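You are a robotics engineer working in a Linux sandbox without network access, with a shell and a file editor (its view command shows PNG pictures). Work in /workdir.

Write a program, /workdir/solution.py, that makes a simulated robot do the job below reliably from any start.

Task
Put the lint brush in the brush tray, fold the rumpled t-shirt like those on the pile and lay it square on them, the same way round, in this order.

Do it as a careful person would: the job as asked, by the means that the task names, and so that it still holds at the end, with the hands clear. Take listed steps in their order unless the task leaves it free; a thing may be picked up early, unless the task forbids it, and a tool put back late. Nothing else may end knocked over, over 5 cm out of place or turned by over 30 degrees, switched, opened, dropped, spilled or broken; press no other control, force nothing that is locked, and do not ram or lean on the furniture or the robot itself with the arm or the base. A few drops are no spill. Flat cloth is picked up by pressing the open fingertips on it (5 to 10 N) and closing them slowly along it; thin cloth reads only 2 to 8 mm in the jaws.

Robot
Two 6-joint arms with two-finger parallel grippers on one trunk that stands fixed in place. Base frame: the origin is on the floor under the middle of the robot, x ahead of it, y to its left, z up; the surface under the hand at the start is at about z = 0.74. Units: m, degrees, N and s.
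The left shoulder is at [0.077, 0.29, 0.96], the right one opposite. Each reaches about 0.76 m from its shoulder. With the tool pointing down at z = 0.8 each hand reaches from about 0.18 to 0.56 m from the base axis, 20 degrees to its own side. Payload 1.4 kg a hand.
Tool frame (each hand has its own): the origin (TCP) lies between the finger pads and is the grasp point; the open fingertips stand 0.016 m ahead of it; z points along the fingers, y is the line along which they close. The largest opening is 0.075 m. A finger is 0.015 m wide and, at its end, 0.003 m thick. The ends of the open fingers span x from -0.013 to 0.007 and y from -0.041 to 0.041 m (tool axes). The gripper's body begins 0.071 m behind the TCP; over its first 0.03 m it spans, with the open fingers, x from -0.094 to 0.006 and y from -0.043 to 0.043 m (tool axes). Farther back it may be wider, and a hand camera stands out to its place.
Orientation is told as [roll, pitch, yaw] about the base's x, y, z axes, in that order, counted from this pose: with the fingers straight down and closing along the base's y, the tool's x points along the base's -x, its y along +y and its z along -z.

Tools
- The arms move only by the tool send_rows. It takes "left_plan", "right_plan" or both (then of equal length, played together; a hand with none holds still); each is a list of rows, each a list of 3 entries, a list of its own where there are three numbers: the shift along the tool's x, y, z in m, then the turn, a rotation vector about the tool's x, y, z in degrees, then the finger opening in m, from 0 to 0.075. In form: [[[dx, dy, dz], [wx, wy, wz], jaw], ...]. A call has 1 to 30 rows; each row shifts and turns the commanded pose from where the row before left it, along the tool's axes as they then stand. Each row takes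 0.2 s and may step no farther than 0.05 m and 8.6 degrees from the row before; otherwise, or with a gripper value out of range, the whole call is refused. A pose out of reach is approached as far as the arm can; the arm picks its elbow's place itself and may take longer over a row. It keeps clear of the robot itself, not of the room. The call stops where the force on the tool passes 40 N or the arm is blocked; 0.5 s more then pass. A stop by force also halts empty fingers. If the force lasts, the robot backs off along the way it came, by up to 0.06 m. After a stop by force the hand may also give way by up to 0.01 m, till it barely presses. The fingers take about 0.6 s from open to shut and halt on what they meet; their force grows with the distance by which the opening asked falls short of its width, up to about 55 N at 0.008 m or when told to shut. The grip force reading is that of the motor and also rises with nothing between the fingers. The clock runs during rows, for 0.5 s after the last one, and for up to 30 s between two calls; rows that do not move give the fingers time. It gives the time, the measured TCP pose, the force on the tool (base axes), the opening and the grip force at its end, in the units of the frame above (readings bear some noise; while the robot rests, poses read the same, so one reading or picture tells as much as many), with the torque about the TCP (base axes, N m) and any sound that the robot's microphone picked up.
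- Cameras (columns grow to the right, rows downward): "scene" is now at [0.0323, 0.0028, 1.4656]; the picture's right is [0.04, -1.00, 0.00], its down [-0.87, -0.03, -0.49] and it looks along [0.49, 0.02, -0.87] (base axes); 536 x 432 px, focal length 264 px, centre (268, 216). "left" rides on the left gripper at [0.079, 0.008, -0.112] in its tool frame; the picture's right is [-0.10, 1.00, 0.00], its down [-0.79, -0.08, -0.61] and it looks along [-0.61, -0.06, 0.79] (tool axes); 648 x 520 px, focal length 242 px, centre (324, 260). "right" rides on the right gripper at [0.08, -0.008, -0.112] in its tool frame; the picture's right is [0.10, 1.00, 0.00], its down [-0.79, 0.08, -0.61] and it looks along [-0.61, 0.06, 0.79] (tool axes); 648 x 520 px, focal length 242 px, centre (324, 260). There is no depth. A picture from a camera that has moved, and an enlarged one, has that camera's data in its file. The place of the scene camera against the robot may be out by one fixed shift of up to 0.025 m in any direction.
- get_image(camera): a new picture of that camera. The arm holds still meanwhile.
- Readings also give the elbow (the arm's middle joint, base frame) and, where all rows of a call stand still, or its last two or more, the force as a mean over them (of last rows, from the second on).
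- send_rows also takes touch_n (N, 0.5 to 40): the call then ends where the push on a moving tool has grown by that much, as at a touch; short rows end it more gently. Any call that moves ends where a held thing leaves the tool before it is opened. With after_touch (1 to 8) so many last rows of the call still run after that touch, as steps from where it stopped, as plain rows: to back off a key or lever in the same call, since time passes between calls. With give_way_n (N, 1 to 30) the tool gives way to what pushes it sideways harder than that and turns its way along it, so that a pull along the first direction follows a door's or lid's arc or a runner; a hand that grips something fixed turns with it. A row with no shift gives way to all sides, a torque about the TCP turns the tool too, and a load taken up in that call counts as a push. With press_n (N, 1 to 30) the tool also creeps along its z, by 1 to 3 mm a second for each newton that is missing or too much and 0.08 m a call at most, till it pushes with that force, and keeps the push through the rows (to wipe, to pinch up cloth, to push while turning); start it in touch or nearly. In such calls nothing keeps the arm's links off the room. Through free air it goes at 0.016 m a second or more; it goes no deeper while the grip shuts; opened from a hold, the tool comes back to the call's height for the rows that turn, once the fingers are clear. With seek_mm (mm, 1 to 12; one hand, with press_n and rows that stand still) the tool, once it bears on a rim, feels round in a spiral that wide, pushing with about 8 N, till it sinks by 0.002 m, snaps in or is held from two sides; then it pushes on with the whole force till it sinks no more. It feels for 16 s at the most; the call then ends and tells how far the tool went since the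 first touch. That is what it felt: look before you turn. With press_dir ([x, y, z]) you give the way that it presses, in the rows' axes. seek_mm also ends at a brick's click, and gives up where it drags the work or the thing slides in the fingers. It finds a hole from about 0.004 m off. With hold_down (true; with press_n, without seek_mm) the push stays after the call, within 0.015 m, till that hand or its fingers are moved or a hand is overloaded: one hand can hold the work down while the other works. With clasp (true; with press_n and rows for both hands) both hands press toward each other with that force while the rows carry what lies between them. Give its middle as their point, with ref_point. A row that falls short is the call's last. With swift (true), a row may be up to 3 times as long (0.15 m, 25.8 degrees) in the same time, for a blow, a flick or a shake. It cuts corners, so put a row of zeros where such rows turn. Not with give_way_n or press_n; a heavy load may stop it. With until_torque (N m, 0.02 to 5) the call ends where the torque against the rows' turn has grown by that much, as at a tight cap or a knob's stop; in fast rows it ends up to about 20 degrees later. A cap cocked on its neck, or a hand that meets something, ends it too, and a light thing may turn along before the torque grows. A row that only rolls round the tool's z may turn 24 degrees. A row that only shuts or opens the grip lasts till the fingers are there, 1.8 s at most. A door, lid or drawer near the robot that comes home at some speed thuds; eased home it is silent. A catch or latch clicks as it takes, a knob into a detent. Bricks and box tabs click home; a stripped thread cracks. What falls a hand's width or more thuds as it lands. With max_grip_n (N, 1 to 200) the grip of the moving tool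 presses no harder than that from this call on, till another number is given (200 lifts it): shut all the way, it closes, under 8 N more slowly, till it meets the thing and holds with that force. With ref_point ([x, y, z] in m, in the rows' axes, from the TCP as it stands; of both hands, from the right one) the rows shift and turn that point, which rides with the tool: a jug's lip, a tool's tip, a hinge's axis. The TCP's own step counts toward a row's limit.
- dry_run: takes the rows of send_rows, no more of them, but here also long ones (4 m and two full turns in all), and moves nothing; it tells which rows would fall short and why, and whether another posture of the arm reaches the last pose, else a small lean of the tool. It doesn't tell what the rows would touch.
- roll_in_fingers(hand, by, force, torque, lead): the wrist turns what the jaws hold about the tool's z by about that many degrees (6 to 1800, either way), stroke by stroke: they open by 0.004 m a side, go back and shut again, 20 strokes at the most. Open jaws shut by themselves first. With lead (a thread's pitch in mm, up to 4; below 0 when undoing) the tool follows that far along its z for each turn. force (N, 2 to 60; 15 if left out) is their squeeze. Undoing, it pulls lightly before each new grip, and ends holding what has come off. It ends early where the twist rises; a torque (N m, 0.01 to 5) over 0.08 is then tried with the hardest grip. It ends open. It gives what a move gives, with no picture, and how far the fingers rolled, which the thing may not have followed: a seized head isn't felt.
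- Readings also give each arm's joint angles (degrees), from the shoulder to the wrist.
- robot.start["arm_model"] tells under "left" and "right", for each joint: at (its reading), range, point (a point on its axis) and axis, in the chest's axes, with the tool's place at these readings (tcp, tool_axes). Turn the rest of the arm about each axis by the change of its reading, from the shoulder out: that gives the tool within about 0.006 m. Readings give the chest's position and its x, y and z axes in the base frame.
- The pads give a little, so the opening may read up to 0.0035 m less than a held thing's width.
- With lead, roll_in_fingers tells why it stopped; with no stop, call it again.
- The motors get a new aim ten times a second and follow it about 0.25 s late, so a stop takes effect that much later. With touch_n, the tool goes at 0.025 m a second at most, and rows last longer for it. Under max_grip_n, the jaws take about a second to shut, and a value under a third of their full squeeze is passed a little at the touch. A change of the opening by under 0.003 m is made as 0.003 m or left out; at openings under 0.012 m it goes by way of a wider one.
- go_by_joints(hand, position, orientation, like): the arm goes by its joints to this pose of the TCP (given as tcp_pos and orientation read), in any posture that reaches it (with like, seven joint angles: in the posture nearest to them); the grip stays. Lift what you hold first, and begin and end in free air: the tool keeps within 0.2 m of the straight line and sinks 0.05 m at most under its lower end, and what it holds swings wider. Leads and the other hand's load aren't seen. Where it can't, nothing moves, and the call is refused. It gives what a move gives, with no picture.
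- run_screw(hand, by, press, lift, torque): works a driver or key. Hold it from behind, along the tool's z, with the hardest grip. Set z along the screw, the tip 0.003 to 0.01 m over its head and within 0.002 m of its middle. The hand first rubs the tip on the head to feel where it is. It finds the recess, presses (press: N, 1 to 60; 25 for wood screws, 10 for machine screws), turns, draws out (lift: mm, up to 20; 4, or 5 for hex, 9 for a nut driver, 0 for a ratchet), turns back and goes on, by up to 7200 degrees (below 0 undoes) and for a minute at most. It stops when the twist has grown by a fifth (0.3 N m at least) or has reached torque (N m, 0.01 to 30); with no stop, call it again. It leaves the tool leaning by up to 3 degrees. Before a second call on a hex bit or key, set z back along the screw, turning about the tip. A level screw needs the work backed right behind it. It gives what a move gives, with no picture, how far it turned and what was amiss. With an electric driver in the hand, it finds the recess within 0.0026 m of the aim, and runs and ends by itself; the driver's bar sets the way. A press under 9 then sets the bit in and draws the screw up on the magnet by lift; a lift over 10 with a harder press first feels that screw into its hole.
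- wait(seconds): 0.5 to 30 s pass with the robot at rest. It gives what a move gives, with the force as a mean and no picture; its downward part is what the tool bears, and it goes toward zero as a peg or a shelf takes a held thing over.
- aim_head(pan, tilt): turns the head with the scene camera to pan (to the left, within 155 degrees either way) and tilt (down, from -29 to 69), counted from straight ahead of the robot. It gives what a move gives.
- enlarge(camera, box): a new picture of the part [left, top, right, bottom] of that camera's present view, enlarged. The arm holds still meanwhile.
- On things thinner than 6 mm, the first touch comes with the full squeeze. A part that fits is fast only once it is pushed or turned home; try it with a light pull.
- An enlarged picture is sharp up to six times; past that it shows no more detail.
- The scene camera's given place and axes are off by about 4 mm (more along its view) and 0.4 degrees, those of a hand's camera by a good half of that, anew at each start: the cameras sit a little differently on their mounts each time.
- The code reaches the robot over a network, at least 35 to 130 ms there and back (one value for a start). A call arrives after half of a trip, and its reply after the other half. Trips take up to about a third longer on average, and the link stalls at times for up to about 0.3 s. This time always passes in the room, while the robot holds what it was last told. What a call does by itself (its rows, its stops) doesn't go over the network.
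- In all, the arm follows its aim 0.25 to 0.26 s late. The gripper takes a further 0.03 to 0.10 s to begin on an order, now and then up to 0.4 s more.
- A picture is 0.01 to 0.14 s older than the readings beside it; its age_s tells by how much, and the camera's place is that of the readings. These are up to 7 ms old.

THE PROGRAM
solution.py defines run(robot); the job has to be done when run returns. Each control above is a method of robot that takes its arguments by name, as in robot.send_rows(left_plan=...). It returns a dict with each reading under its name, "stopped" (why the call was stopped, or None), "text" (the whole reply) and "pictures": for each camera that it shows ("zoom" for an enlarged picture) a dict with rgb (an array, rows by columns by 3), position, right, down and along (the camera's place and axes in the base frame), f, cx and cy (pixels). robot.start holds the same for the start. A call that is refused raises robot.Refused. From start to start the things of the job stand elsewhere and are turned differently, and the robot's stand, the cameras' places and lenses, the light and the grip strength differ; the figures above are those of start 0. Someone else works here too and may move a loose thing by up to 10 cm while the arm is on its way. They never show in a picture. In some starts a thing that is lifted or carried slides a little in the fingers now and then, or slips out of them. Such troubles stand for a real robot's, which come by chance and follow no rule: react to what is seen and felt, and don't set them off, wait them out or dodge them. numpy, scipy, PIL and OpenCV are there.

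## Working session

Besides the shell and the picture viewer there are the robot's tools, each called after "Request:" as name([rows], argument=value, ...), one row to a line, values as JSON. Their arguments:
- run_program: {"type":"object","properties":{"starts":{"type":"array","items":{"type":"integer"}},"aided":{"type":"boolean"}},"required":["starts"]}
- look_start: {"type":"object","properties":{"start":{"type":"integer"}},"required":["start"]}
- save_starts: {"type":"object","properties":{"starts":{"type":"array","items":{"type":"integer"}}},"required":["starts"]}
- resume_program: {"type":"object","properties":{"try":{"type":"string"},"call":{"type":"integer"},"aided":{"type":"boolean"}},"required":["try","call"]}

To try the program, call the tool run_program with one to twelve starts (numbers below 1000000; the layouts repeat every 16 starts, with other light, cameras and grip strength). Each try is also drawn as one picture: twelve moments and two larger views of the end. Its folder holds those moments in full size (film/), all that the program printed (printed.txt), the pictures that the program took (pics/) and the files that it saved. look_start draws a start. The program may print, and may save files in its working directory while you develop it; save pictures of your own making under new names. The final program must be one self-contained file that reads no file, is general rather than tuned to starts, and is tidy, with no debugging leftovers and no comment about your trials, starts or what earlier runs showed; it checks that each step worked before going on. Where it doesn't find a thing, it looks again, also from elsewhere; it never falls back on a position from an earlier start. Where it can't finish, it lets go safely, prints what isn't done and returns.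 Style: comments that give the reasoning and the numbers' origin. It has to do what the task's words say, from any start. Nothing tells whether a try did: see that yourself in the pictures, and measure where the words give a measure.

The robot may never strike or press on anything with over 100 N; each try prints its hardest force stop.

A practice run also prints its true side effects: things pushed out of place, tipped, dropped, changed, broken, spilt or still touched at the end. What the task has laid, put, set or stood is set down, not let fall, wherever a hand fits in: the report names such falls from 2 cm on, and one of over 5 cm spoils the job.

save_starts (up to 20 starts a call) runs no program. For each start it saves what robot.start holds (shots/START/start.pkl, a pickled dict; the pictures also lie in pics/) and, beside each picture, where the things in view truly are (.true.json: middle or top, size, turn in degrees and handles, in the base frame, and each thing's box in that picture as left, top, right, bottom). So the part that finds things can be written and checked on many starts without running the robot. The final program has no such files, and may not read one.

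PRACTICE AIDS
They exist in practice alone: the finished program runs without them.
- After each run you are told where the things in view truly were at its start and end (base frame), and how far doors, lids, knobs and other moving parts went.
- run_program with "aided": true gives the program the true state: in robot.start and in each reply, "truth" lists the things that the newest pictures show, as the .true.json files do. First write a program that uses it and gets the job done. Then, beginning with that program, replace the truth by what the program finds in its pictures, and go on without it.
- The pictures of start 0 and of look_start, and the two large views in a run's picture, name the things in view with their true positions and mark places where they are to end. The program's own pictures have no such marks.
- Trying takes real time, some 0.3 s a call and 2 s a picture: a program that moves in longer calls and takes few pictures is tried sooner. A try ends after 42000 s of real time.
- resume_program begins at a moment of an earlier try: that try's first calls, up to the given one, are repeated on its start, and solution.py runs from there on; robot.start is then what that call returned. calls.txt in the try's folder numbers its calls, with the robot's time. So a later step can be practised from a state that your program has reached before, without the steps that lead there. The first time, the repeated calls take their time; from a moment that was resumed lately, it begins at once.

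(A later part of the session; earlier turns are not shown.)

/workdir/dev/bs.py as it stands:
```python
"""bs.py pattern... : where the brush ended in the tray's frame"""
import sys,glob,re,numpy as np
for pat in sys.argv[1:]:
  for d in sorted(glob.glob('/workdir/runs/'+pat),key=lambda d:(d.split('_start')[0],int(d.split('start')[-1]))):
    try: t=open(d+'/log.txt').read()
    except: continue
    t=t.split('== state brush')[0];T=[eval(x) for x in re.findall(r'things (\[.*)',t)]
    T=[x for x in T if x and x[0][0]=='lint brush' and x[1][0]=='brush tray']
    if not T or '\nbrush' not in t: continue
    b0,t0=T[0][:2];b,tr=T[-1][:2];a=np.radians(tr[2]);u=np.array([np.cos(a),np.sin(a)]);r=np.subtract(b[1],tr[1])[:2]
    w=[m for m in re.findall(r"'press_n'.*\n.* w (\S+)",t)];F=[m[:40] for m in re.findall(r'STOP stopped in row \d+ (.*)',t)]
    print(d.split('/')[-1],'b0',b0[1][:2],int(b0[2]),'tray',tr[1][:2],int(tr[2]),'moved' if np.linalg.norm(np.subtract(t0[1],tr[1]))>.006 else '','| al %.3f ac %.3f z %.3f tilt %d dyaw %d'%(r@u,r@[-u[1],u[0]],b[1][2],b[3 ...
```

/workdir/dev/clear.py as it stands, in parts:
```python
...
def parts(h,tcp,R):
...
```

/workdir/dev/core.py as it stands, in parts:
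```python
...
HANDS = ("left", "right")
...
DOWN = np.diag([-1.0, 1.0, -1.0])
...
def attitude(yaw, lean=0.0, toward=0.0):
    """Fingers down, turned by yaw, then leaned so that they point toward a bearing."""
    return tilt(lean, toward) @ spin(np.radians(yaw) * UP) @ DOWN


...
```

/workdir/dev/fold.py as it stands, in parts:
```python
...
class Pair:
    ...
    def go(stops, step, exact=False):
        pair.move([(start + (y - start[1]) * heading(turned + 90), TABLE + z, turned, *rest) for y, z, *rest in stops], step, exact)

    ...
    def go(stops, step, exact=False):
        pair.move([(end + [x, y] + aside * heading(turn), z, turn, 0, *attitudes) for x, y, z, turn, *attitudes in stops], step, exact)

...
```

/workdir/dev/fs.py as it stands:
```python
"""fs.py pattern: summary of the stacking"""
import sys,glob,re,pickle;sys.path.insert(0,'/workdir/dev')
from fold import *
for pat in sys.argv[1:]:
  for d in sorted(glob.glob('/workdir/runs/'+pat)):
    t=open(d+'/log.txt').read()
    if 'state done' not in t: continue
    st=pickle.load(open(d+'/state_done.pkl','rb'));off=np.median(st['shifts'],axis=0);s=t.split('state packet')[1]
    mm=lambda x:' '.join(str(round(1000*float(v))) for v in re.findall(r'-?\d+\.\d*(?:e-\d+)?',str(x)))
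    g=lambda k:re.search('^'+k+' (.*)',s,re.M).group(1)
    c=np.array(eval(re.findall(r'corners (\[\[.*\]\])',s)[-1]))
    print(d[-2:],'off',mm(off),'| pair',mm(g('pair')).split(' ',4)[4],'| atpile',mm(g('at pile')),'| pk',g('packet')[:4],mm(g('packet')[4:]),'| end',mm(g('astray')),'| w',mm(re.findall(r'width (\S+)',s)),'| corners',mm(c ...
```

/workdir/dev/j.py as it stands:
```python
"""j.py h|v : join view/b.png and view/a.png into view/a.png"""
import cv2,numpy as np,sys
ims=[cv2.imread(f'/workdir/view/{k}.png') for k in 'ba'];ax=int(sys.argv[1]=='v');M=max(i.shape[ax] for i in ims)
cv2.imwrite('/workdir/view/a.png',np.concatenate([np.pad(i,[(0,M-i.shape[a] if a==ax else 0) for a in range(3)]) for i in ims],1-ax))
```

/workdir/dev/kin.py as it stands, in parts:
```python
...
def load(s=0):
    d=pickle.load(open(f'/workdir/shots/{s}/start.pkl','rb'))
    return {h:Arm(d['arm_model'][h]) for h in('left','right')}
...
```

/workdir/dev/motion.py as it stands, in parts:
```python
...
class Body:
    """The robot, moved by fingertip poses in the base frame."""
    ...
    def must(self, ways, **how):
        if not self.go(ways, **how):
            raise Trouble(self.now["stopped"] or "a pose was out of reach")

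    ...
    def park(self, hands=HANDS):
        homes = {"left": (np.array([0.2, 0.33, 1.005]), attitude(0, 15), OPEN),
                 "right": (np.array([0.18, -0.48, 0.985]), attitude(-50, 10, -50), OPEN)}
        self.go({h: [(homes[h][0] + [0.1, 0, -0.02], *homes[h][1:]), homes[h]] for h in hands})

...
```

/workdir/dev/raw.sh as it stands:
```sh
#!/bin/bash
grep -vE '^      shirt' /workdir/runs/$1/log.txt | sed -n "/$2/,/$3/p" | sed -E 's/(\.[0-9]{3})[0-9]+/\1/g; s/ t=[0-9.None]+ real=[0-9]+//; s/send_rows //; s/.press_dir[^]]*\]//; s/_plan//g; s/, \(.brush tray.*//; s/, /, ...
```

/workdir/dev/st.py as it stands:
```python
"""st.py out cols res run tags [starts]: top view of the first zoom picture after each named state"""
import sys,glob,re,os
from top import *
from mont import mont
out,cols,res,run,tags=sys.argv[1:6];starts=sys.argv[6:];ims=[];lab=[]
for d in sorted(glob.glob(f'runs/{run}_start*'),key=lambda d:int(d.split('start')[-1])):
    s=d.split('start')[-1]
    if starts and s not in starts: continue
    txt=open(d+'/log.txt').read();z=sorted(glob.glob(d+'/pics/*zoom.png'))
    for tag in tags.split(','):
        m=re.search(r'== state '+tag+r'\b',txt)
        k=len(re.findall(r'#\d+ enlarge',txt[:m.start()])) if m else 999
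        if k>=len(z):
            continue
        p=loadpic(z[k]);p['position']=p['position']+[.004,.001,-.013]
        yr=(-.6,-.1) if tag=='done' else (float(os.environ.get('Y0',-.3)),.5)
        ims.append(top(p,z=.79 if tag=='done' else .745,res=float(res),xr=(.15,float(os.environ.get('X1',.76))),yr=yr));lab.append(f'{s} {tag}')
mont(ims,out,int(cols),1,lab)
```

```bash
cd /workdir/dev; for d in ../runs/058* ../runs/059* ../runs/060* ../runs/061*; do r=$(basename $d); echo "== $r $(grep -m1 '^pair' $d/log.txt | sed -E 's/(\.[0-9]{3})[0-9]+/\1/g; s/array//g' | tr -s ' ') $(grep -m1 '^strip' $d/log.txt | cut -c1-11) $(grep -m1 '^top' $d/log.txt | sed -E 's/(\.[0-9]{3})[0-9]+/\1/g')"; sed -n '/^top /,/state packet/p' $d/log.txt | grep -o 'row [0-9]*: [^)]*' | head -3; done; cat /tmp/simQ.py; sed -n '/^#163/,/^#167/p' ../runs/061_start36/log.txt | cut -c1-220
```

```text
== 058_start18 pair [([ 0.277, -0.202]), ([ 0.505, -0.200])] [ 0.289 -0.194] [ 0.477 -0.180] 0.196 -0.005 strip 2.3 l top -0.399 end 0.207 0.044
== 058_start19 pair [([ 0.263, -0.179]), ([ 0.511, -0.174])] [ 0.293 -0.194] [ 0.482 -0.173] 0.197 -0.015 strip 1.5 l top -0.394 end 0.204 0.037
== 058_start20   
== 058_start21 pair [([ 0.260, -0.192]), ([ 0.488 , -0.194])] [ 0.283 -0.205] [ 0.440 -0.185] 0.164 -0.020 strip -0.1  top -0.389 end 0.15 0.059
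== 058_start22 pair [([ 0.273, -0.173]), ([ 0.509 , -0.161])] [ 0.291 -0.175] [ 0.487 -0.157 ] 0.205 -0.006 strip 3.3 l top -0.395 end 0.207 0.042
== 058_start23 pair [([ 0.269, -0.208]), ([ 0.491, -0.192])] [ 0.283 -0.216] [ 0.455 -0.186] 0.181 -0.024 strip 1.7 l top -0.394 end 0.198 0.037
== 059_start24 pair [([ 0.271, -0.196]), ([ 0.498, -0.187])] [ 0.289 -0.214] [ 0.464 -0.174] 0.183 -0.032 strip 2.4 l top -0.381 end 0.22 0.033
== 059_start25 pair [([ 0.268, -0.168]), ([ 0.515, -0.158 ])] [ 0.273 -0.157] [ 0.455 -0.154] 0.190 -0.002 strip 0.3 l top -0.38 end 0.15 0.026
== 059_start26 pair [([ 0.264, -0.196]), ([ 0.503, -0.171])] [ 0.284 -0.157 ] [ 0.470 -0.136] 0.194 -0.016 strip 1.6 l top -0.395 end 0.196 0.064
== 059_start27 pair [([ 0.271, -0.173 ]), ([ 0.513, -0.146])] [ 0.281 -0.143] [ 0.456 -0.138] 0.183 0.001 strip 2.0 l top -0.39 end 0.15 0.032
== 059_start28 pair [([ 0.281, -0.180]), ([ 0.510, -0.171])] [ 0.285 -0.209] [ 0.472 -0.150] 0.196 -0.052 strip 1.8 l top -0.388 end 0.22 0.031
== 059_start29 pair [([ 0.283, -0.183]), ([ 0.526, -0.153])] [ 0.290 -0.187] [ 0.491 -0.139] 0.211 -0.037 strip 3.1 l top -0.387 end 0.212 0.033
== 060_start30 pair [ 0.286 -0.165] [ 0.497 -0.132] 0.210 -0.025 {'left': ([ 0.009, -0.004]), 'right': ([-0.007, -0.008])} strip 2.0 l top -0.396 end 0.198 0.041
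== 060_start31 pair [ 0.304 -0.180] [ 0.498 -0.160] 0.192 -0.012 {'left': ([-0.009, -0.008]), 'right': ([-0.008, 0.004])} strip 2.3 l top -0.395 end 0.196 0.045
== 060_start32 pair [ 0.311 -0.166] [ 0.510 -0.155] 0.197 0.000 {'left': ([-0.015, -0.018]), 'right': ([-0.006, -0.000])} strip 3.0 l top -0.4 end 0.208 0.053
row 9: the arm would meet the other arm; short by 0.003 m and 0.0 degrees
row 3: the arm would meet the other arm; short by 0.012 m and 0.0 degrees
== 060_start33 pair [ 0.283 -0.152] [ 0.492 -0.143] 0.207 -0.005 {'left': ([-0.003, 0.005]), 'right': ([-0.004, 0.008])} strip 1.2 l top -0.4 end 0.21 0.045
== 060_start34 pair [ 0.299 -0.191] [ 0.485 -0.179] 0.184 -0.002 {'left': ([-0.011, -0.023]), 'right': ([0.000, 0.010])} strip 2.9 l top -0.4 end 0.209 0.046
== 060_start35 pair [ 0.291 -0.174] [ 0.489 -0.171] 0.195 -0.003 {'left': ([-0.005, -0.003]), 'right': ([0.004, 0.012])} strip -0.1  top -0.4 end 0.207 0.052
== 061_start36 pair [ 0.294 -0.175] [ 0.500 -0.148] 0.204 -0.020 {'left': ([-0.006 , -0.023]), 'right': ([ 0.009, -0.002])} strip 1.7 l top -0.4 end 0.205 0.050 drift 0.006
row 6: the arm would meet the other arm; short by 0.006 m and 2.0 degrees
row 5: joint 4 at its end (1 is at the shoulder
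row 8: the arm would meet the other arm; short by 0.008 m and 1.0 degrees
== 061_start37 pair [ 0.301 -0.168] [ 0.496 -0.146] 0.194 -0.010 {'left': ([ 0.008, -0.010]), 'right': ([ 0.000, -0.002])} strip 3.3 l top -0.4 end 0.225 0.060 drift 0.002
== 061_start38 pair [ 0.297 -0.150] [ 0.502 -0.128] 0.204 -0.004 {'left': ([ 0.002, -0.016]), 'right': ([0.011, 0.005])} strip 4.7 l top -0.391 end 0.212 0.055 drift 0.009
== 061_start39 pair [ 0.294 -0.176] [ 0.490 -0.156] 0.195 -0.008 {'left': ([-0.001, -0.007 ]), 'right': ([ 2.622e-06, -1.621e-04])} strip 3.4 l top -0.395 end 0.206 0.040 drift -0.002
== 061_start40 pair [ 0.293 -0.204] [ 0.487 -0.191] 0.192 -0.006 {'left': ([-0.004, -0.020]), 'right': ([0.004, 0.004 ])} strip 1.8 l top -0.398 end 0.2 0.042 drift 0.009
== 061_start41 pair [ 0.300 -0.174] [ 0.503 -0.149] 0.201 -0.014 {'left': ([-0.011, 0.009]), 'right': ([-0.012, 0.011])} strip 3.1 l top -0.391 end 0.2 0.052 drift 0.003
import sys;sys.path.insert(0,'/workdir/dev')
from sim import *
from fold import *
import fold
STRIP=[(.235,.445),(.505,.445),(.495,-.2),(.455,-.23),(.44,-.215),(.37,-.205),(.3,-.215),(.292,-.23),(.245,-.215)]
PACK=[(.228,.18),(.29,.21),(.44,.21),(.51,.18),(.51,-.145),(.228,-.145)]
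import cloth;fold.sight=cloth.sight
seq=[np.array([.5,.165]),np.array([.515,.445])];fold.find_tail=lambda pl,p,s,g:g+[0,-.02]
fold.hem_end=lambda *a:seq.pop(0)
if len(sys.argv)>1:
    mv=Pair.move
    def move(s,stops,step,*a):
        for st in stops:
            mv(s,[st],step if not isinstance(step,list) else .03)
            print(np.round(st[0],3),round(st[1],3),*[(h[0],np.round(q[1]).tolist(),round(float(q[0]),3),b.aim[h][1][:,2].round(2).tolist()) for h in HANDS for q in [b.reach[h].solve(b.aim[h][0]-TIP*b.aim[h][1][:,2],b.aim[h][1])]])
    Pair.move=move
stage("turn",lambda b,p:turn_over(b,p,b.look()),UP1)
stage("collar",fold_collar,STRIP);stage("stack",stack,PACK);print(f.now['clock'])
#163 send_rows {'left_plan': 12, 'right_plan': 12} t=283.3 real=2239 !!left hand out of reach, approached as far as the arm can: row 6 (row 6: the arm would meet the other arm; short by 0.006 m and 2.0 degrees)
      l [0.2884, -0.3406, 0.9134] [-42.4, -53.5, -29.6] F [3.4, -6.9, -3.0] w 0.003 g 29.2
      r [0.5112, -0.3217, 0.9301] [-5.6, -2.9, 58.4] F [-8.6, -0.1, -2.3] w 0.004 g 30.5
#164 send_rows {'left_plan': 10, 'right_plan': 10} t=285.0 real=2293 !!right hand out of reach, approached as far as the arm can: row 5 (row 5: joint 4 at its end (1 is at the shoulder); short by 0.009 m and 0.0 degrees)
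      l [0.3105, -0.3154, 0.933] [-38.6, -52.5, -29.9] F [0.6, 1.1, -1.4] w 0.003 g 29.7
      r [0.5344, -0.4127, 0.973] [-9.9, -3.1, 60.6] F [-14.1, 3.9, -6.8] w 0.004 g 31.2
#165 send_rows {'left_plan': 11, 'right_plan': 11} t=287.2 real=2333 !!right hand out of reach, approached as far as the arm can: row 8 (row 8: the arm would meet the other arm; short by 0.008 m and 1.0 degrees)
      l [0.3049, -0.3154, 0.9134] [-36.7, -50.1, -32.3] F [7.0, -12.9, -1.2] w 0.003 g 29.5
      r [0.5045, -0.2798, 0.9114] [-4.3, -2.6, 57.6] F [-13.3, -2.0, -2.7] w 0.004 g 30.8
#166 send_rows {'left_plan': 5, 'right_plan': 5} t=288.2 real=2370 !!right hand out of reach, approached as far as the arm can: row 2 (row 2: the arm would meet the other arm; short by 0.009 m and 1.0 degrees)
      l [0.3096, -0.3181, 0.913] [-37.3, -50.1, -32.0] F [-3.6, 7.0, -0.3] w 0.003 g 29.9
      r [0.5143, -0.268, 0.9069] [-5.1, -3.4, 57.1] F [-7.7, -2.7, -1.4] w 0.004 g 31.2
#167 send_rows {'left_plan': 7, 'right_plan': 7} t=290.3 real=2435
```

```bash
cd /workdir; X1=.62 Y0=-.26 python3 dev/st.py view/b.png 6 .003 061 strip,packet; cd dev; python3 fin.py 5 .0014 '061_start3[789]' '061_start4*'; python3 j.py v; cat clear.py
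```

```text
"""capsule model of the arms: clearance between them, to the wall, platform and table"""
import pickle,numpy as np
from core import *
S=pickle.load(open('/workdir/shots/1/start.pkl','rb'))
REACH={h:Reach(S['arm_model'][h],S['chest position']) for h in HANDS}
def parts(h,tcp,R):
    r=REACH[h];wrist=tcp-R@r.tool;out=at(unit(wrist[:2]-r.base),0);z=R[:,2];u=unit([z@out,z[2]])
    v=np.array([np.linalg.norm(wrist[:2]-r.base),wrist[2]])-r.neck*u-r.shoulder;d=np.linalg.norm(v)
    a=np.arccos(np.clip((d*d+r.upper**2-r.fore**2)/(2*d*r.upper),-1,1));e=r.shoulder+r.upper*heading(bearing(v)+np.degrees(a))
    P=lambda q:at(r.base,q[1])+out*q[0]
    T=lambda *q:tcp+R@np.array(q)
    segs={'base':(at(r.base,.89),P(r.shoulder),.05),'upper':(P(r.shoulder),P(e),.045),'fore':(P(e),P(r.shoulder+v),.045),'neck':(P(r.shoulder+v),wrist,.04),
          'hand':(wrist,T(-.044,0,-.105),.036),'rail':(T(-.044,-.025,-.09),T(-.044,.025,-.09),.03),'rail2':(T(-.075,0,-.086),T(-.01,0,-.086),.02),'cam':(T(-.02,0,-.125),T(.08,0,-.115),.018),'finger':(T(-.04,0,-.07),T(0,0,.006),.01)}
    s=np.linspace(0,1,9)[:,None]
    return {k:(a+(b-a)*s,rad) for k,(a,b,rad) in segs.items()}
def clearance(poses,margin=0):
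    P={h:parts(h,*poses[h]) for h in HANDS};out=[]
    for k,(a,ra) in P['left'].items():
        for m,(b,rb) in P['right'].items(): out.append((np.linalg.norm(a[:,None]-b,axis=2).min()-ra-rb-margin-(.02 if margin and 'upper' in (k,m) else 0),f'L{k}-R{m}'))
    for h in HANDS:
        out.append((room(poses[h][0]+TIP*poses[h][1][:,2],poses[h][1])+.008,h+' platform'))
        for k,(a,r) in P[h].items():
            out.append((.495-a[:,1].max()-r+.015,f'{h} {k}-wall'))
            if k!='finger':
                top=np.where((a[:,1]<-.24)&(a[:,0]<.56),.78,.74);out.append(((a[:,2]-top).min()-r+.015,f'{h} {k}-table'))
            if k not in('base','upper'): out.append((np.linalg.norm(a[:,:2]-[0,0],axis=1).min()-r-.04,f'{h} {k}-post'))
    return min(out)
```

View /workdir/view/a.png

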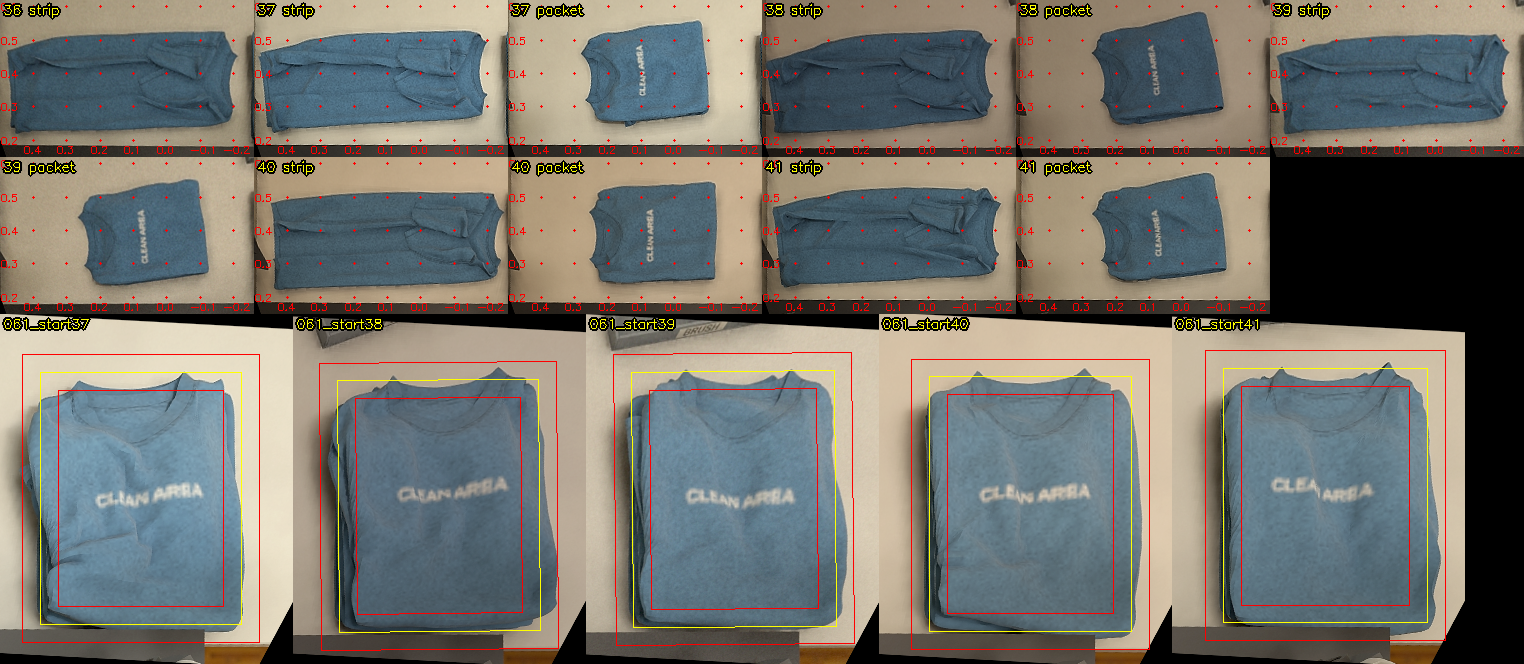

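```bash
cd /workdir/dev; cat > /tmp/cl.py <<'E'
import sys;sys.path.insert(0,'/workdir/dev')
from clear import *
def P(p,o): return np.array(p),Rotation.from_euler('xyz',o,degrees=True).as_matrix()@DOWN
def pairs(poses):
    Q={h:parts(h,*poses[h]) for h in HANDS};out=[]
    for k,(a,ra) in Q['left'].items():
        for m,(b,rb) in Q['right'].items(): out.append((round(np.linalg.norm(a[:,None]-b,axis=2).min()-ra-rb,3),f'L{k}-R{m}'))
    return sorted(out)[:5],Q
for l,r in [(P([0.2884, -0.3406, 0.9134],[-42.4, -53.5, -29.6]),P([0.5112, -0.3217, 0.9301],[-5.6, -2.9, 58.4])),
 (P([0.3049, -0.3154, 0.9134],[-36.7, -50.1, -32.3]),P([0.5045, -0.2798, 0.9114],[-4.3, -2.6, 57.6])),
 (P([0.295,-0.413,0.944],[-99.6,-68.8,19.8]),P([0.510,-0.398,0.955],[-10.4,-5.0,58.6]))]:
    o,Q=pairs({'left':l,'right':r});print([(float(a),b) for a,b in o]);print({h+k:(Q[h][k][0][0].round(2).tolist(),Q[h][k][0][-1].round(2).tolist()) for h in HANDS for k in('upper','neck','rail','cam')})
E
python3 /tmp/cl.py; grep -B3 -A8 'would meet' ../runs/060_start32/log.txt | cut -c1-230 | grep -v things | head -30; ls ../runs/061_start36/film; grep -rhoE 'dry_run.{0,300}' ../runs/0*/log.txt | head -3
```

```text
[(0.044, 'Lrail-Rupper'), (0.055, 'Lhand-Rupper'), (0.055, 'Lneck-Rupper'), (0.072, 'Lfore-Rupper'), (0.073, 'Lrail2-Rupper')]
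{'leftupper': ([0.07, 0.28, 0.96], [0.16, 0.08, 1.11]), 'leftneck': ([0.25, -0.15, 1.05], [0.28, -0.21, 1.02]), 'leftrail': ([0.27, -0.28, 1.0], [0.32, -0.27, 0.98]), 'leftcam': ([0.28, -0.24, 0.98], [0.23, -0.22, 0.9]), 'rightupper': ([0.08, -0.3, 0.96], [0.26, -0.29, 1.16]), 'rightneck': ([0.51, -0.28, 1.17], [0.52, -0.28, 1.1]), 'rightrail': ([0.55, -0.3, 1.02], [0.5, -0.27, 1.02]), 'rightcam': ([0.51, -0.3, 1.06], [0.46, -0.39, 1.04])}
[(0.053, 'Lrail-Rupper'), (0.057, 'Lneck-Rupper'), (0.059, 'Lhand-Rupper'), (0.06, 'Lneck-Rfore'), (0.064, 'Lhand-Rfore')]
{'leftupper': ([0.07, 0.28, 0.96], [0.16, 0.09, 1.11]), 'leftneck': ([0.27, -0.13, 1.07], [0.3, -0.19, 1.03]), 'leftrail': ([0.29, -0.27, 1.0], [0.33, -0.24, 0.98]), 'leftcam': ([0.29, -0.22, 0.99], [0.24, -0.19, 0.91]), 'rightupper': ([0.08, -0.3, 0.96], [0.26, -0.27, 1.15]), 'rightneck': ([0.51, -0.24, 1.15], [0.51, -0.24, 1.08]), 'rightrail': ([0.54, -0.26, 1.0], [0.5, -0.23, 1.0]), 'rightcam': ([0.5, -0.26, 1.04], [0.45, -0.35, 1.02])}
[(0.062, 'Lrail-Rupper'), (0.077, 'Lhand-Rupper'), (0.081, 'Lneck-Rupper'), (0.087, 'Lrail2-Rupper'), (0.098, 'Lfore-Rupper')]
{'leftupper': ([0.07, 0.28, 0.96], [0.16, 0.05, 1.04]), 'leftneck': ([0.25, -0.18, 0.97], [0.28, -0.24, 0.98]), 'leftrail': ([0.27, -0.32, 0.99], [0.32, -0.32, 0.97]), 'leftcam': ([0.28, -0.29, 0.96], [0.25, -0.31, 0.86]), 'rightupper': ([0.08, -0.3, 0.96], [0.24, -0.32, 1.17]), 'rightneck': ([0.49, -0.36, 1.19], [0.5, -0.36, 1.12]), 'rightrail': ([0.54, -0.37, 1.05], [0.49, -0.35, 1.04]), 'rightcam': ([0.5, -0.38, 1.08], [0.45, -0.46, 1.06])}
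top -0.4 end 0.208 0.053224343444176904
#167 send_rows {'left_plan': 12, 'right_plan': 12} t=284.4 real=2890 !!right hand out of reach, approached as far as the arm can: row 9 (row 9: the arm would meet the other arm; short by 0.003 m and 0.0 degrees)
      l [0.296, -0.2721, 0.8981] [-34.9, -37.0, -21.4] F [6.3, -11.8, -1.2] w 0.0034 g 32.8
      r [0.5046, -0.2568, 0.9261] [-3.5, -2.8, 57.1] F [0.9, 0.6, -0.3] w 0.0037 g 33.4
#168 send_rows {'left_plan': 8, 'right_plan': 8} t=286.6 real=2973
      l [0.3182, -0.2881, 0.8291] [-37.5, -38.6, -19.1] F [-3.3, 8.3, 4.4] w 0.0034 g 32.4
      r [0.5144, -0.2568, 0.8012] [-5.2, -4.1, 57.0] F [-6.1, -0.8, 12.8] w 0.0037 g 33.4
#169 send_rows {'left_plan': 1, 'right_plan': 1} t=288.6 real=3063
      l [0.3174, -0.2944, 0.8354] [-39.6, -39.5, -18.3] F [0.3, -3.4, 1.3] w 0.0453 g 0.1
      r [0.5334, -0.2528, 0.7954] [-7.8, -6.8, 57.5] F [-1.4, 0.3, 8.8] w 0.045 g 0.1
#170 send_rows {'left_plan': 4, 'right_plan': 4} t=289.9 real=3110 !!left hand out of reach, approached as far as the arm can: row 3 (row 3: the arm would meet the other arm; short by 0.012 m and 0.0 degrees)
      l [0.2934, -0.266, 0.8971] [-34.7, -36.2, -21.3] F [1.0, 0.4, -2.4] w 0.0453 g 0.0
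      r [0.5058, -0.2554, 0.8723] [-3.2, -2.7, 57.1] F [-0.5, -0.5, -2.2] w 0.0453 g 0.0
#171 send_rows {'right_plan': 16} t=293.8 real=3151
      r [0.188, -0.4802, 0.9716] [-2.3, -9.2, -50.2] F [3.7, -1.4, 0.6] w 0.075 g 0.0
#172 send_rows {'left_plan': 17} t=297.8 real=3153
      l [0.1953, 0.3306, 1.024] [-0.6, -15.8, 0.4] F [2.5, -2.0, 3.6] w 0.075 g 0.1
#173 aim_head {'pan': -3, 'tilt': 57} t=298.9 real=3154
#174 get_image {'camera': 'scene'} t=None real=3155
00_0s.png
01_13s.png
02_36s.png
03_58s.png
04_86s.png
05_105s.png
06_128s.png
07_155s.png
08_198s.png
09_228s.png
10_283s.png
11_304s.png
```

```bash
cd /workdir; cp solution.py dev/sol_dev.txt; cat > solution.py <<'E'
import sys;sys.path.insert(0,'/workdir/dev')
from fold import *
import pickle,time
class Dry:
    def __init__(s,r,now): s.r=r;s.now=now
    def send_rows(s,**k):
        s.last=s.r.dry_run(**k);return s.now
def run(robot):
    b=Body(robot);b.park()
    b.must({'right':[(np.array([.4,-.48,.95]),attitude(20),0),(np.array([.51,-.40,.94]),attitude(58,10,0),0)]})
    b.must({'left':[(np.array([.33,0,.86]),attitude(-30,20,-80),0),(np.array([.31,-.2,.84]),attitude(-55,50,-95),0),(np.array([.3,-.40,.92]),attitude(-55,64,-80),0)]})
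    aim=dict(b.aim);d=b.robot=Dry(robot,b.now);rng=np.random.default_rng(0);out=[]
    t0=time.time()
    for k in range(500):
        b.aim=dict(aim)
        dl=np.array([rng.uniform(-.04,.02),rng.uniform(-.04,.02),rng.uniform(-.03,.04)]);dr=np.array([rng.uniform(-.04,.02),0,0]);dlean=rng.uniform(-5,15);dyaw=rng.uniform(-25,15)
        stops=[(-.4,.2,(-55,64,-80),(58,10,0)),(-.3,.165,(-50,55,-78),(58,5,0)),(-.19,.115,(-25,40,-68),(55,5,20)),(-.07,.1,(35,28,-60),(45,8,30))]
        ways={'left':[(np.array([.295,y,TABLE+z])+dl,attitude(l[0]+dyaw,l[1]+dlean,l[2]),None) for y,z,l,r in stops],'right':[(np.array([.505,y,TABLE+z])+dr,attitude(*r),None) for y,z,l,r in stops]}
        rec=[];pl=b.play
        b.play=lambda tr,**o:(rec.append(tr),pl({h:t[:30] for h,t in tr.items()},**o))[1]
        b.go(ways,step=.02);del b.play
        out.append((rec[0],{k:v for k,v in d.last.items() if k!='pictures'}))
        if k<4: print(d.last['text'][:600])
        if time.time()-t0>400: break
    pickle.dump(out,open('dry.pkl','wb'));print(len(out))
E
```

```text
(no output)
```

Request:
run_program(starts=[36], aided=true)

```text
start 36: the program ran to its end; ended at 85 s after 503 calls; force stops 0; side effects: none; picture: runs/062_start36/film.png
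truly, at the start (base frame, m): lint brush middle [0.328, 0.245, 0.752], turned -20.0 degrees; brush tray top [0.735, -0.345, 0.744], turned -103.0 degrees; cleanroom t-shirt middle [0.451, -0.041, 0.754], its own corners (two of the hem, then the upper outer ends) [[0.212, 0.164, 0.742], [0.201, -0.19, 0.764], [0.577, -0.237, 0.743], [0.594, 0.231, 0.747]], the middle of its top edge [0.597, -0.049, 0.77], 44% lying open; folded cleanroom t-shirt middle [0.367, -0.396, 0.769], turned -89.0 degrees; folded cleanroom t-shirt middle [0.385, -0.403, 0.749], turned -91.0 degrees
truly, at the end (base frame, m): lint brush middle [0.328, 0.245, 0.752], turned -20.0 degrees; brush tray top [0.735, -0.345, 0.744], turned -103.0 degrees; cleanroom t-shirt middle [0.451, -0.041, 0.754], its own corners (two of the hem, then the upper outer ends) [[0.212, 0.164, 0.742], [0.201, -0.19, 0.764], [0.577, -0.237, 0.743], [0.594, 0.231, 0.747]], the middle of its top edge [0.597, -0.049, 0.77], 44% lying open; folded cleanroom t-shirt middle [0.367, -0.396, 0.769], turned -89.0 degrees; folded cleanroom t-shirt middle [0.385, -0.403, 0.749], turned -91.0 degrees; brush tray middle [0.735, -0.345, 0.752], turned -103.0 degrees
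every row is in reach
every row is in reach
every row is in reach
left hand would fall short: row 15, 16 (row 15: the arm would meet the robot's body; short by 0.015 m and 3.0 degrees; another posture of the arm reaches the last pose)
500
```

```bash
cd /workdir/dev; cp sol_dev.txt ../solution.py; cat > /tmp/cl2.py <<'E'
import sys;sys.path.insert(0,'/workdir/dev')
from clear import *
import re,collections
D=pickle.load(open('/workdir/runs/062_start36/dry.pkl','rb'))
rng=np.random.default_rng(0);V=[];Yk=[]
for tr,r in D:
    V.append([rng.uniform(-.04,.02),rng.uniform(-.04,.02),rng.uniform(-.03,.04),rng.uniform(-.04,.02),rng.uniform(-5,15),rng.uniform(-25,15)])
    m=re.search(r'\(row (\d+): ([^;]*)',r['text']);Yk.append((m.group(2),int(m.group(1))) if m else ('ok',0))
V=np.array(V);print(collections.Counter(k for k,_ in Yk))
for kind in set(k for k,_ in Yk)-{'ok'}:
    y=np.array([k==kind for k,_ in Yk]);use=y|np.array([k=='ok' for k,_ in Yk])
    A=np.c_[V/[.01,.01,.01,.01,10,10],np.ones(len(V))][use];t=y[use]*2-1.
    from scipy.optimize import minimize
    w=minimize(lambda w:np.logaddexp(0,-t*(A@w)).sum()+.01*w@w,np.zeros(7)).x
    print(kind,'dlx dly dlz drx lean yaw c',w.round(2),'err',np.sum(np.sign(A@w)!=t),collections.Counter(r for k,r in Yk if k==kind).most_common(8))
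print([(i+1,p.round(3).tolist()) for i,(p,R,_) in enumerate(D[0][0]['left'])][::2])
E
python3 /tmp/cl2.py
```

```text
Counter({'ok': 412, 'the arm would meet the other arm': 73, "the arm would meet the robot's body": 15})
the arm would meet the other arm dlx dly dlz drx lean yaw c [-1.29 -1.19  1.15  1.65 -5.52 -1.47 -6.18] err 23 [(11, 18), (12, 10), (8, 10), (10, 9), (9, 9), (13, 5), (7, 3), (14, 3)]
the arm would meet the robot's body dlx dly dlz drx lean yaw c [ -1.56  -0.24  -2.87  -0.11   7.25  -0.36 -18.27] err 3 [(17, 3), (11, 3), (16, 2), (13, 2), (15, 1), (19, 1), (18, 1), (12, 1)]
[(1, [0.298, -0.408, 0.918]), (3, [0.293, -0.424, 0.913]), (5, [0.293, -0.39, 0.901]), (7, [0.293, -0.357, 0.89]), (9, [0.293, -0.324, 0.878]), (11, [0.293, -0.292, 0.864]), (13, [0.293, -0.261, 0.849]), (15, [0.293, -0.23, 0.835]), (17, [0.293, -0.199, 0.826]), (19, [0.293, -0.169, 0.822]), (21, [0.293, -0.139, 0.818]), (23, [0.293, -0.109, 0.815])]
```

```bash
cd /workdir/dev; python3 fs.py '061*'; python3 bs.py '05[89]*' '06[01]*' | cut -c1-170; head -8 ../runs/061_start37/calls.txt | cut -c1-200; ./raw.sh 061_start36 '^brush' 'state brush' 230 | grep -v things | head -48
```

```text
37 off -4 -1 | pair 202 -3 6 -11 -1 -4 | atpile 0 -9 18 | pk 4.7  270 293 -36 327 3 | end 45 221 -384 | w 6 4 | corners 473 -242 203 -259 173 -514 518 -495 top 0.826
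38 off 14 0 | pair 224 -18 3 -14 8 0 | atpile 5 -7 17 | pk 8.0  287 305 -40 321 5 | end 0 216 -391 | w 6 6 | corners 485 -252 192 -274 200 -527 557 -483 top 0.826
39 off -4 -6 | pair 207 -8 -2 -7 -3 0 | atpile -5 -1 17 | pk 7.2  277 287 -34 330 1 | end 15 217 -393 | w 6 7 | corners 472 -245 191 -273 181 -508 500 -520 top 0.824
40 off 0 3 | pair 216 -4 -5 -24 -1 5 | atpile 1 9 12 | pk 1.8  283 291 -35 341 4 | end 18 210 -398 | w 6 6 | corners 503 -255 205 -269 173 -517 515 -518 top 0.821
41 off -6 4 | pair 226 -17 -9 8 -22 7 | atpile -1 23 14 | pk 7.1  281 297 -39 339 2 | end 21 220 -401 | w 5 7 | corners 489 -250 191 -266 171 -522 542 -478 top 0.827
058_start18 b0 [0.332, 0.304] -35 tray [0.737, -0.373] -80  | al 0.004 ac 0.000 z 0.756 tilt 0 dyaw -3 0.021 0.024
058_start19 b0 [0.41, 0.292] 5 tray [0.685, -0.365] -86  | al -0.037 ac 0.003 z 0.767 tilt 6 dyaw 6 0.021 0.033
058_start20 b0 [0.328, 0.245] -20 tray [0.735, -0.345] -103  | al -0.319 ac -0.371 z 0.760 tilt 173 dyaw -83 0.021 0.032 0.0 0.0 0.0 0.0 0.0 0.0 (right hand): the held th
058_start21 b0 [0.399, 0.276] 18 tray [0.751, -0.31] -78  | al -0.010 ac 0.021 z 0.756 tilt 0 dyaw 2 0.021 0.024
058_start22 b0 [0.502, 0.333] 4 tray [0.71, -0.352] -71  | al -0.012 ac 0.004 z 0.756 tilt 0 dyaw 2 0.021 0.024
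058_start23 b0 [0.441, 0.303] -21 tray [0.677, -0.358] -80  | al -0.013 ac -0.005 z 0.756 tilt 0 dyaw -5 0.021 0.024
059_start24 b0 [0.351, 0.264] -6 tray [0.753, -0.282] -85  | al 0.008 ac -0.011 z 0.756 tilt 0 dyaw -2 0.021 0.024 0.058 0.058 0.058 0.057 0.057 0.057 0.041 0.041 0.041 (
059_start25 b0 [0.404, 0.315] -45 tray [0.696, -0.401] -85  | al 0.019 ac 0.003 z 0.756 tilt 0 dyaw 6 0.021 0.023 0.023
059_start26 b0 [0.452, 0.317] 6 tray [0.73, -0.36] -95  | al 0.012 ac 0.004 z 0.756 tilt 0 dyaw 0 0.021 0.024
059_start27 b0 [0.47, 0.322] 12 tray [0.723, -0.36] -104  | al -0.005 ac -0.001 z 0.756 tilt 0 dyaw -2 0.021 0.024
059_start28 b0 [0.38, 0.317] -44 tray [0.699, -0.361] -61  | al 0.021 ac 0.003 z 0.756 tilt 0 dyaw -6 0.021 0.024
059_start29 b0 [0.43, 0.331] 23 tray [0.697, -0.381] -69  | al -0.003 ac 0.006 z 0.756 tilt 0 dyaw -6 0.021 0.024
060_start30 b0 [0.354, 0.29] 6 tray [0.736, -0.311] -97  | al -0.025 ac 0.005 z 0.756 tilt 0 dyaw -2 0.021 0.023
060_start31 b0 [0.346, 0.245] -34 tray [0.72, -0.345] -89  | al -0.009 ac 0.003 z 0.756 tilt 0 dyaw -9 0.021 0.024
060_start32 b0 [0.439, 0.333] -24 tray [0.725, -0.392] -59  | al 0.010 ac 0.002 z 0.756 tilt 0 dyaw -12 0.039 0.021 0.023
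060_start33 b0 [0.401, 0.337] -8 tray [0.686, -0.323] -90  | al -0.012 ac 0.003 z 0.756 tilt 0 dyaw 2 0.021 0.024
060_start34 b0 [0.332, 0.304] -35 tray [0.736, -0.372] -80  | al 0.006 ac 0.003 z 0.756 tilt 0 dyaw -3 0.021 0.023
060_start35 b0 [0.41, 0.292] 5 tray [0.685, -0.365] -86  | al -0.012 ac 0.012 z 0.756 tilt 0 dyaw -2 0.021 0.021 0.024
061_start36 b0 [0.328, 0.245] -20 tray [0.735, -0.345] -102  | al -0.030 ac 0.002 z 0.756 tilt 0 dyaw -4 0.021 0.021 0.024 (left hand): the held thing left the too
061_start37 b0 [0.399, 0.276] 18 tray [0.753, -0.31] -78  | al -0.019 ac 0.011 z 0.756 tilt 0 dyaw 3 0.021 0.024
061_start38 b0 [0.502, 0.333] 4 tray [0.71, -0.353] -71  | al -0.015 ac 0.007 z 0.756 tilt 0 dyaw 1 0.021 0.024
061_start39 b0 [0.441, 0.303] -21 tray [0.676, -0.358] -80  | al -0.014 ac -0.002 z 0.756 tilt 0 dyaw -6 0.021 0.023
061_start40 b0 [0.351, 0.264] -6 tray [0.749, -0.281] -84  | al -0.001 ac -0.013 z 0.756 tilt 0 dyaw -2 0.021 0.024
061_start41 b0 [0.404, 0.315] -45 tray [0.696, -0.401] -85  | al 0.016 ac 0.012 z 0.756 tilt 0 dyaw -5 0.021 0.022
1 1.1 s aim_head
2 1.2 s get_image
3 3.9 s send_rows
4 4.0 s enlarge
5 6.2 s send_rows
6 6.3 s get_image
7 7.7 s send_rows
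8 8.5 s send_rows

brush (([0.325,0.258]),-20.556) (([ 0.737,-0.334]),76.115,0.277,0.138)
#5 {left: 7} l [0.285,0.274,0.818] [0.0,-1.0,-20.6] F [0.9,0.5,2.9] w 0.075 g 0.0
#6 get_image {camera: left}
pad left [0.326 0.258] -21 (([0.366,0.231]),-18.434,0.091)
#7 {left: 1} l [0.282,0.258,0.801] [-0.1,-0.7,-18.8] F [-2.9,0.4,0.9] w 0.058 g 0.1
#8 {left: 3} l [0.282,0.258,0.768] [-0.1,-0.6,-18.7] F [0.3,1.1,1.9] w 0.058 g 0.1
#9 {left: 10,press_n: 2,,max_grip_n: 35} l [0.282,0.258,0.761] [-0.1,-0.7,-18.5] F [-1.6,1.0,7.3] w 0.021 g 32.2
#10 {left: 2} STOP stopped in row 2 (left hand): the held thing left the tool l [0.276,0.260,0.792] [-0.3,0.5,-18.4] F [2.0,-1.0,-1.1] w 0.0 g 38.7
#11 {left: 1,right: 1} l [0.276,0.260,0.792] [-0.3,0.6,-18.4] F [0.1,0.3,0.7] w 0.045 g 0.1 r [0.179,-0.482,1.001] [-0.6,-10.5,-49.9] F [-0.2,-0.1,0.4] w 0.045 g 0.1
#12 {left: 3} l [0.275,0.261,0.917] [-0.4,1.4,-18.3] F [-0.8,-0.5,-3.7] w 0.045 g 0.0
#13 {left: 6} l [0.198,0.329,1.020] [0.6,-15.4,0.2] F [1.3,-1.3,2.2] w 0.074 g 0.0
#14 {right: 6} r [0.180,-0.484,1.003] [-0.9,-10.9,-49.9] F [2.3,-4.0,3.7] w 0.075 g 0.1
#15 enlarge {camera: scene,box: [111,141,459,311]}
brush (([0.316,0.261]),-20.556) (([ 0.737,-0.334]),76.429,0.277,0.138)
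#16 {left: 7} l [0.275,0.277,0.818] [-0.2,-1.0,-20.4] F [-0.7,1.7,4.6] w 0.074 g 0.0
#17 get_image {camera: left}
pad left [0.316 0.262] -21 (([0.356,0.234 ]),-18.434,0.092)
#18 {left: 1} l [0.270,0.262,0.799] [-0.4,-0.3,-18.5] F [-0.5,-0.1,1.0] w 0.057 g 0.0
#19 {left: 3} l [0.273,0.261,0.765] [-0.4,-0.4,-18.6] F [-1.1,1.4,2.1] w 0.057 g 0.3
#20 {left: 10,press_n: 2,,max_grip_n: 35} l [0.272,0.261,0.758] [-0.3,-0.5,-18.6] F [-0.6,1.5,8.1] w 0.021 g 32.7
#21 {left: 2} l [0.266,0.263,0.790] [-0.4,1.0,-18.6] F [-0.1,0.2,-3.8] w 0.021 g 31.8
#22 {left: 4} l [0.296,0.208,0.764] [-0.5,-1.3,-5.3] F [0.4,1.8,3.5] w 0.021 g 31.7
#23 {left: 1} l [0.297,0.208,0.765] [-0.5,-1.3,-5.2] F [-0.4,0.4,0.4] w 0.042 g 0.0
#24 {left: 7} l [0.288,0.210,0.914] [0.1,0.8,-5.0] F [-0.4,-0.2,-2.8] w 0.042 g 0.0
#25 {left: 7} l [0.198,0.330,1.022] [0.6,-15.3,0.0] F [2.7,-2.4,4.1] w 0.075 g 0.0
#26 enlarge {camera: scene,box: [111,141,459,311]}
brush (([0.344,0.219]),-7.125) (([ 0.737,-0.334]),76.607,0.277,0.138)
#27 {right: 10} r [0.321,-0.108,0.944] [-1.1,-0.3,19.3] F [-6.0,-3.9,-3.0] w 0.075 g 0.1
#28 {right: 11} r [0.298,0.213,0.811] [21.8,0.1,-7.1] F [-6.3,-11.5,-1.0] w 0.075 g 0.0
#29 get_image {camera: right}
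pad right [0.344 0.219] -7 (([0.390,0.220 ]),-6.340,0.096)
#30 {right: 1} r [0.298,0.208,0.797] [21.5,-0.1,-6.8] F [-1.6,-1.4,1.0] w 0.058 g 0.0
#31 {right: 1} r [0.299,0.210,0.8] [21.8,-0.2,-6.8] F [-6.5,-7.9,0.0] w 0.058 g 0.1
#32 {right: 3} r [0.300,0.217,0.776] [20.9,0.3,-6.6] F [-6.6,-11.3,3.3] w 0.058 g 0.8
#33 {right: 10,press_n: 2,,max_grip_n: 35} r [0.305,0.227,0.773] [23.2,-0.4,-6.5] F [-2.2,-4.6,6.0] w 0.024 g 32.6
#34 {right: 2} r [0.300,0.218,0.780] [20.9,0.7,-6.5] F [3.3,4.4,-1.7] w 0.022 g 28.5
#35 {right: 1} r [0.298,0.215,0.802] [19.6,1.3,-6.5] F [-4.4,-8.7,-3.4] w 0.022 g 28.9
#36 enlarge {camera: scene,box: [111,141,459,311]}
#37 {right: 23} r [0.742,-0.286,0.831] [39.6,0.8,-102.7] F [-16.4,0.4,0.0] w 0.022 g 28.6
#38 get_image {camera: right}
tray 0.007 2751
#39 {right: 3} r [0.751,-0.285,0.801] [39.6,0.8,-102.7] F [-13.2,0.2,0.6] w 0.022 g 28.7
#40 {right: 3} r [0.755,-0.286,0.791] [41.1,1.2,-102.8] F [-6.8,0.7,3.4] w 0.022 g 28.5
#41 {right: 1} r [0.755,-0.286,0.787] [41.1,1.1,-102.9] F [0.9,-0.2,3.1] w 0.042 g 0.1
#42 {right: 6} r [0.693,-0.271,0.906] [40.5,0.7,-102.9] F [8.8,-0.3,0.0] w 0.042 g 0.0
#43 {right: 14} r [0.18,-0.487,1.026] [-0.9,-11.1,-50.3] F [2.6,-1.7,2.8] w 0.075 g 0.1
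#44 enlarge {camera: scene,box: [111,141,459,311]}
```

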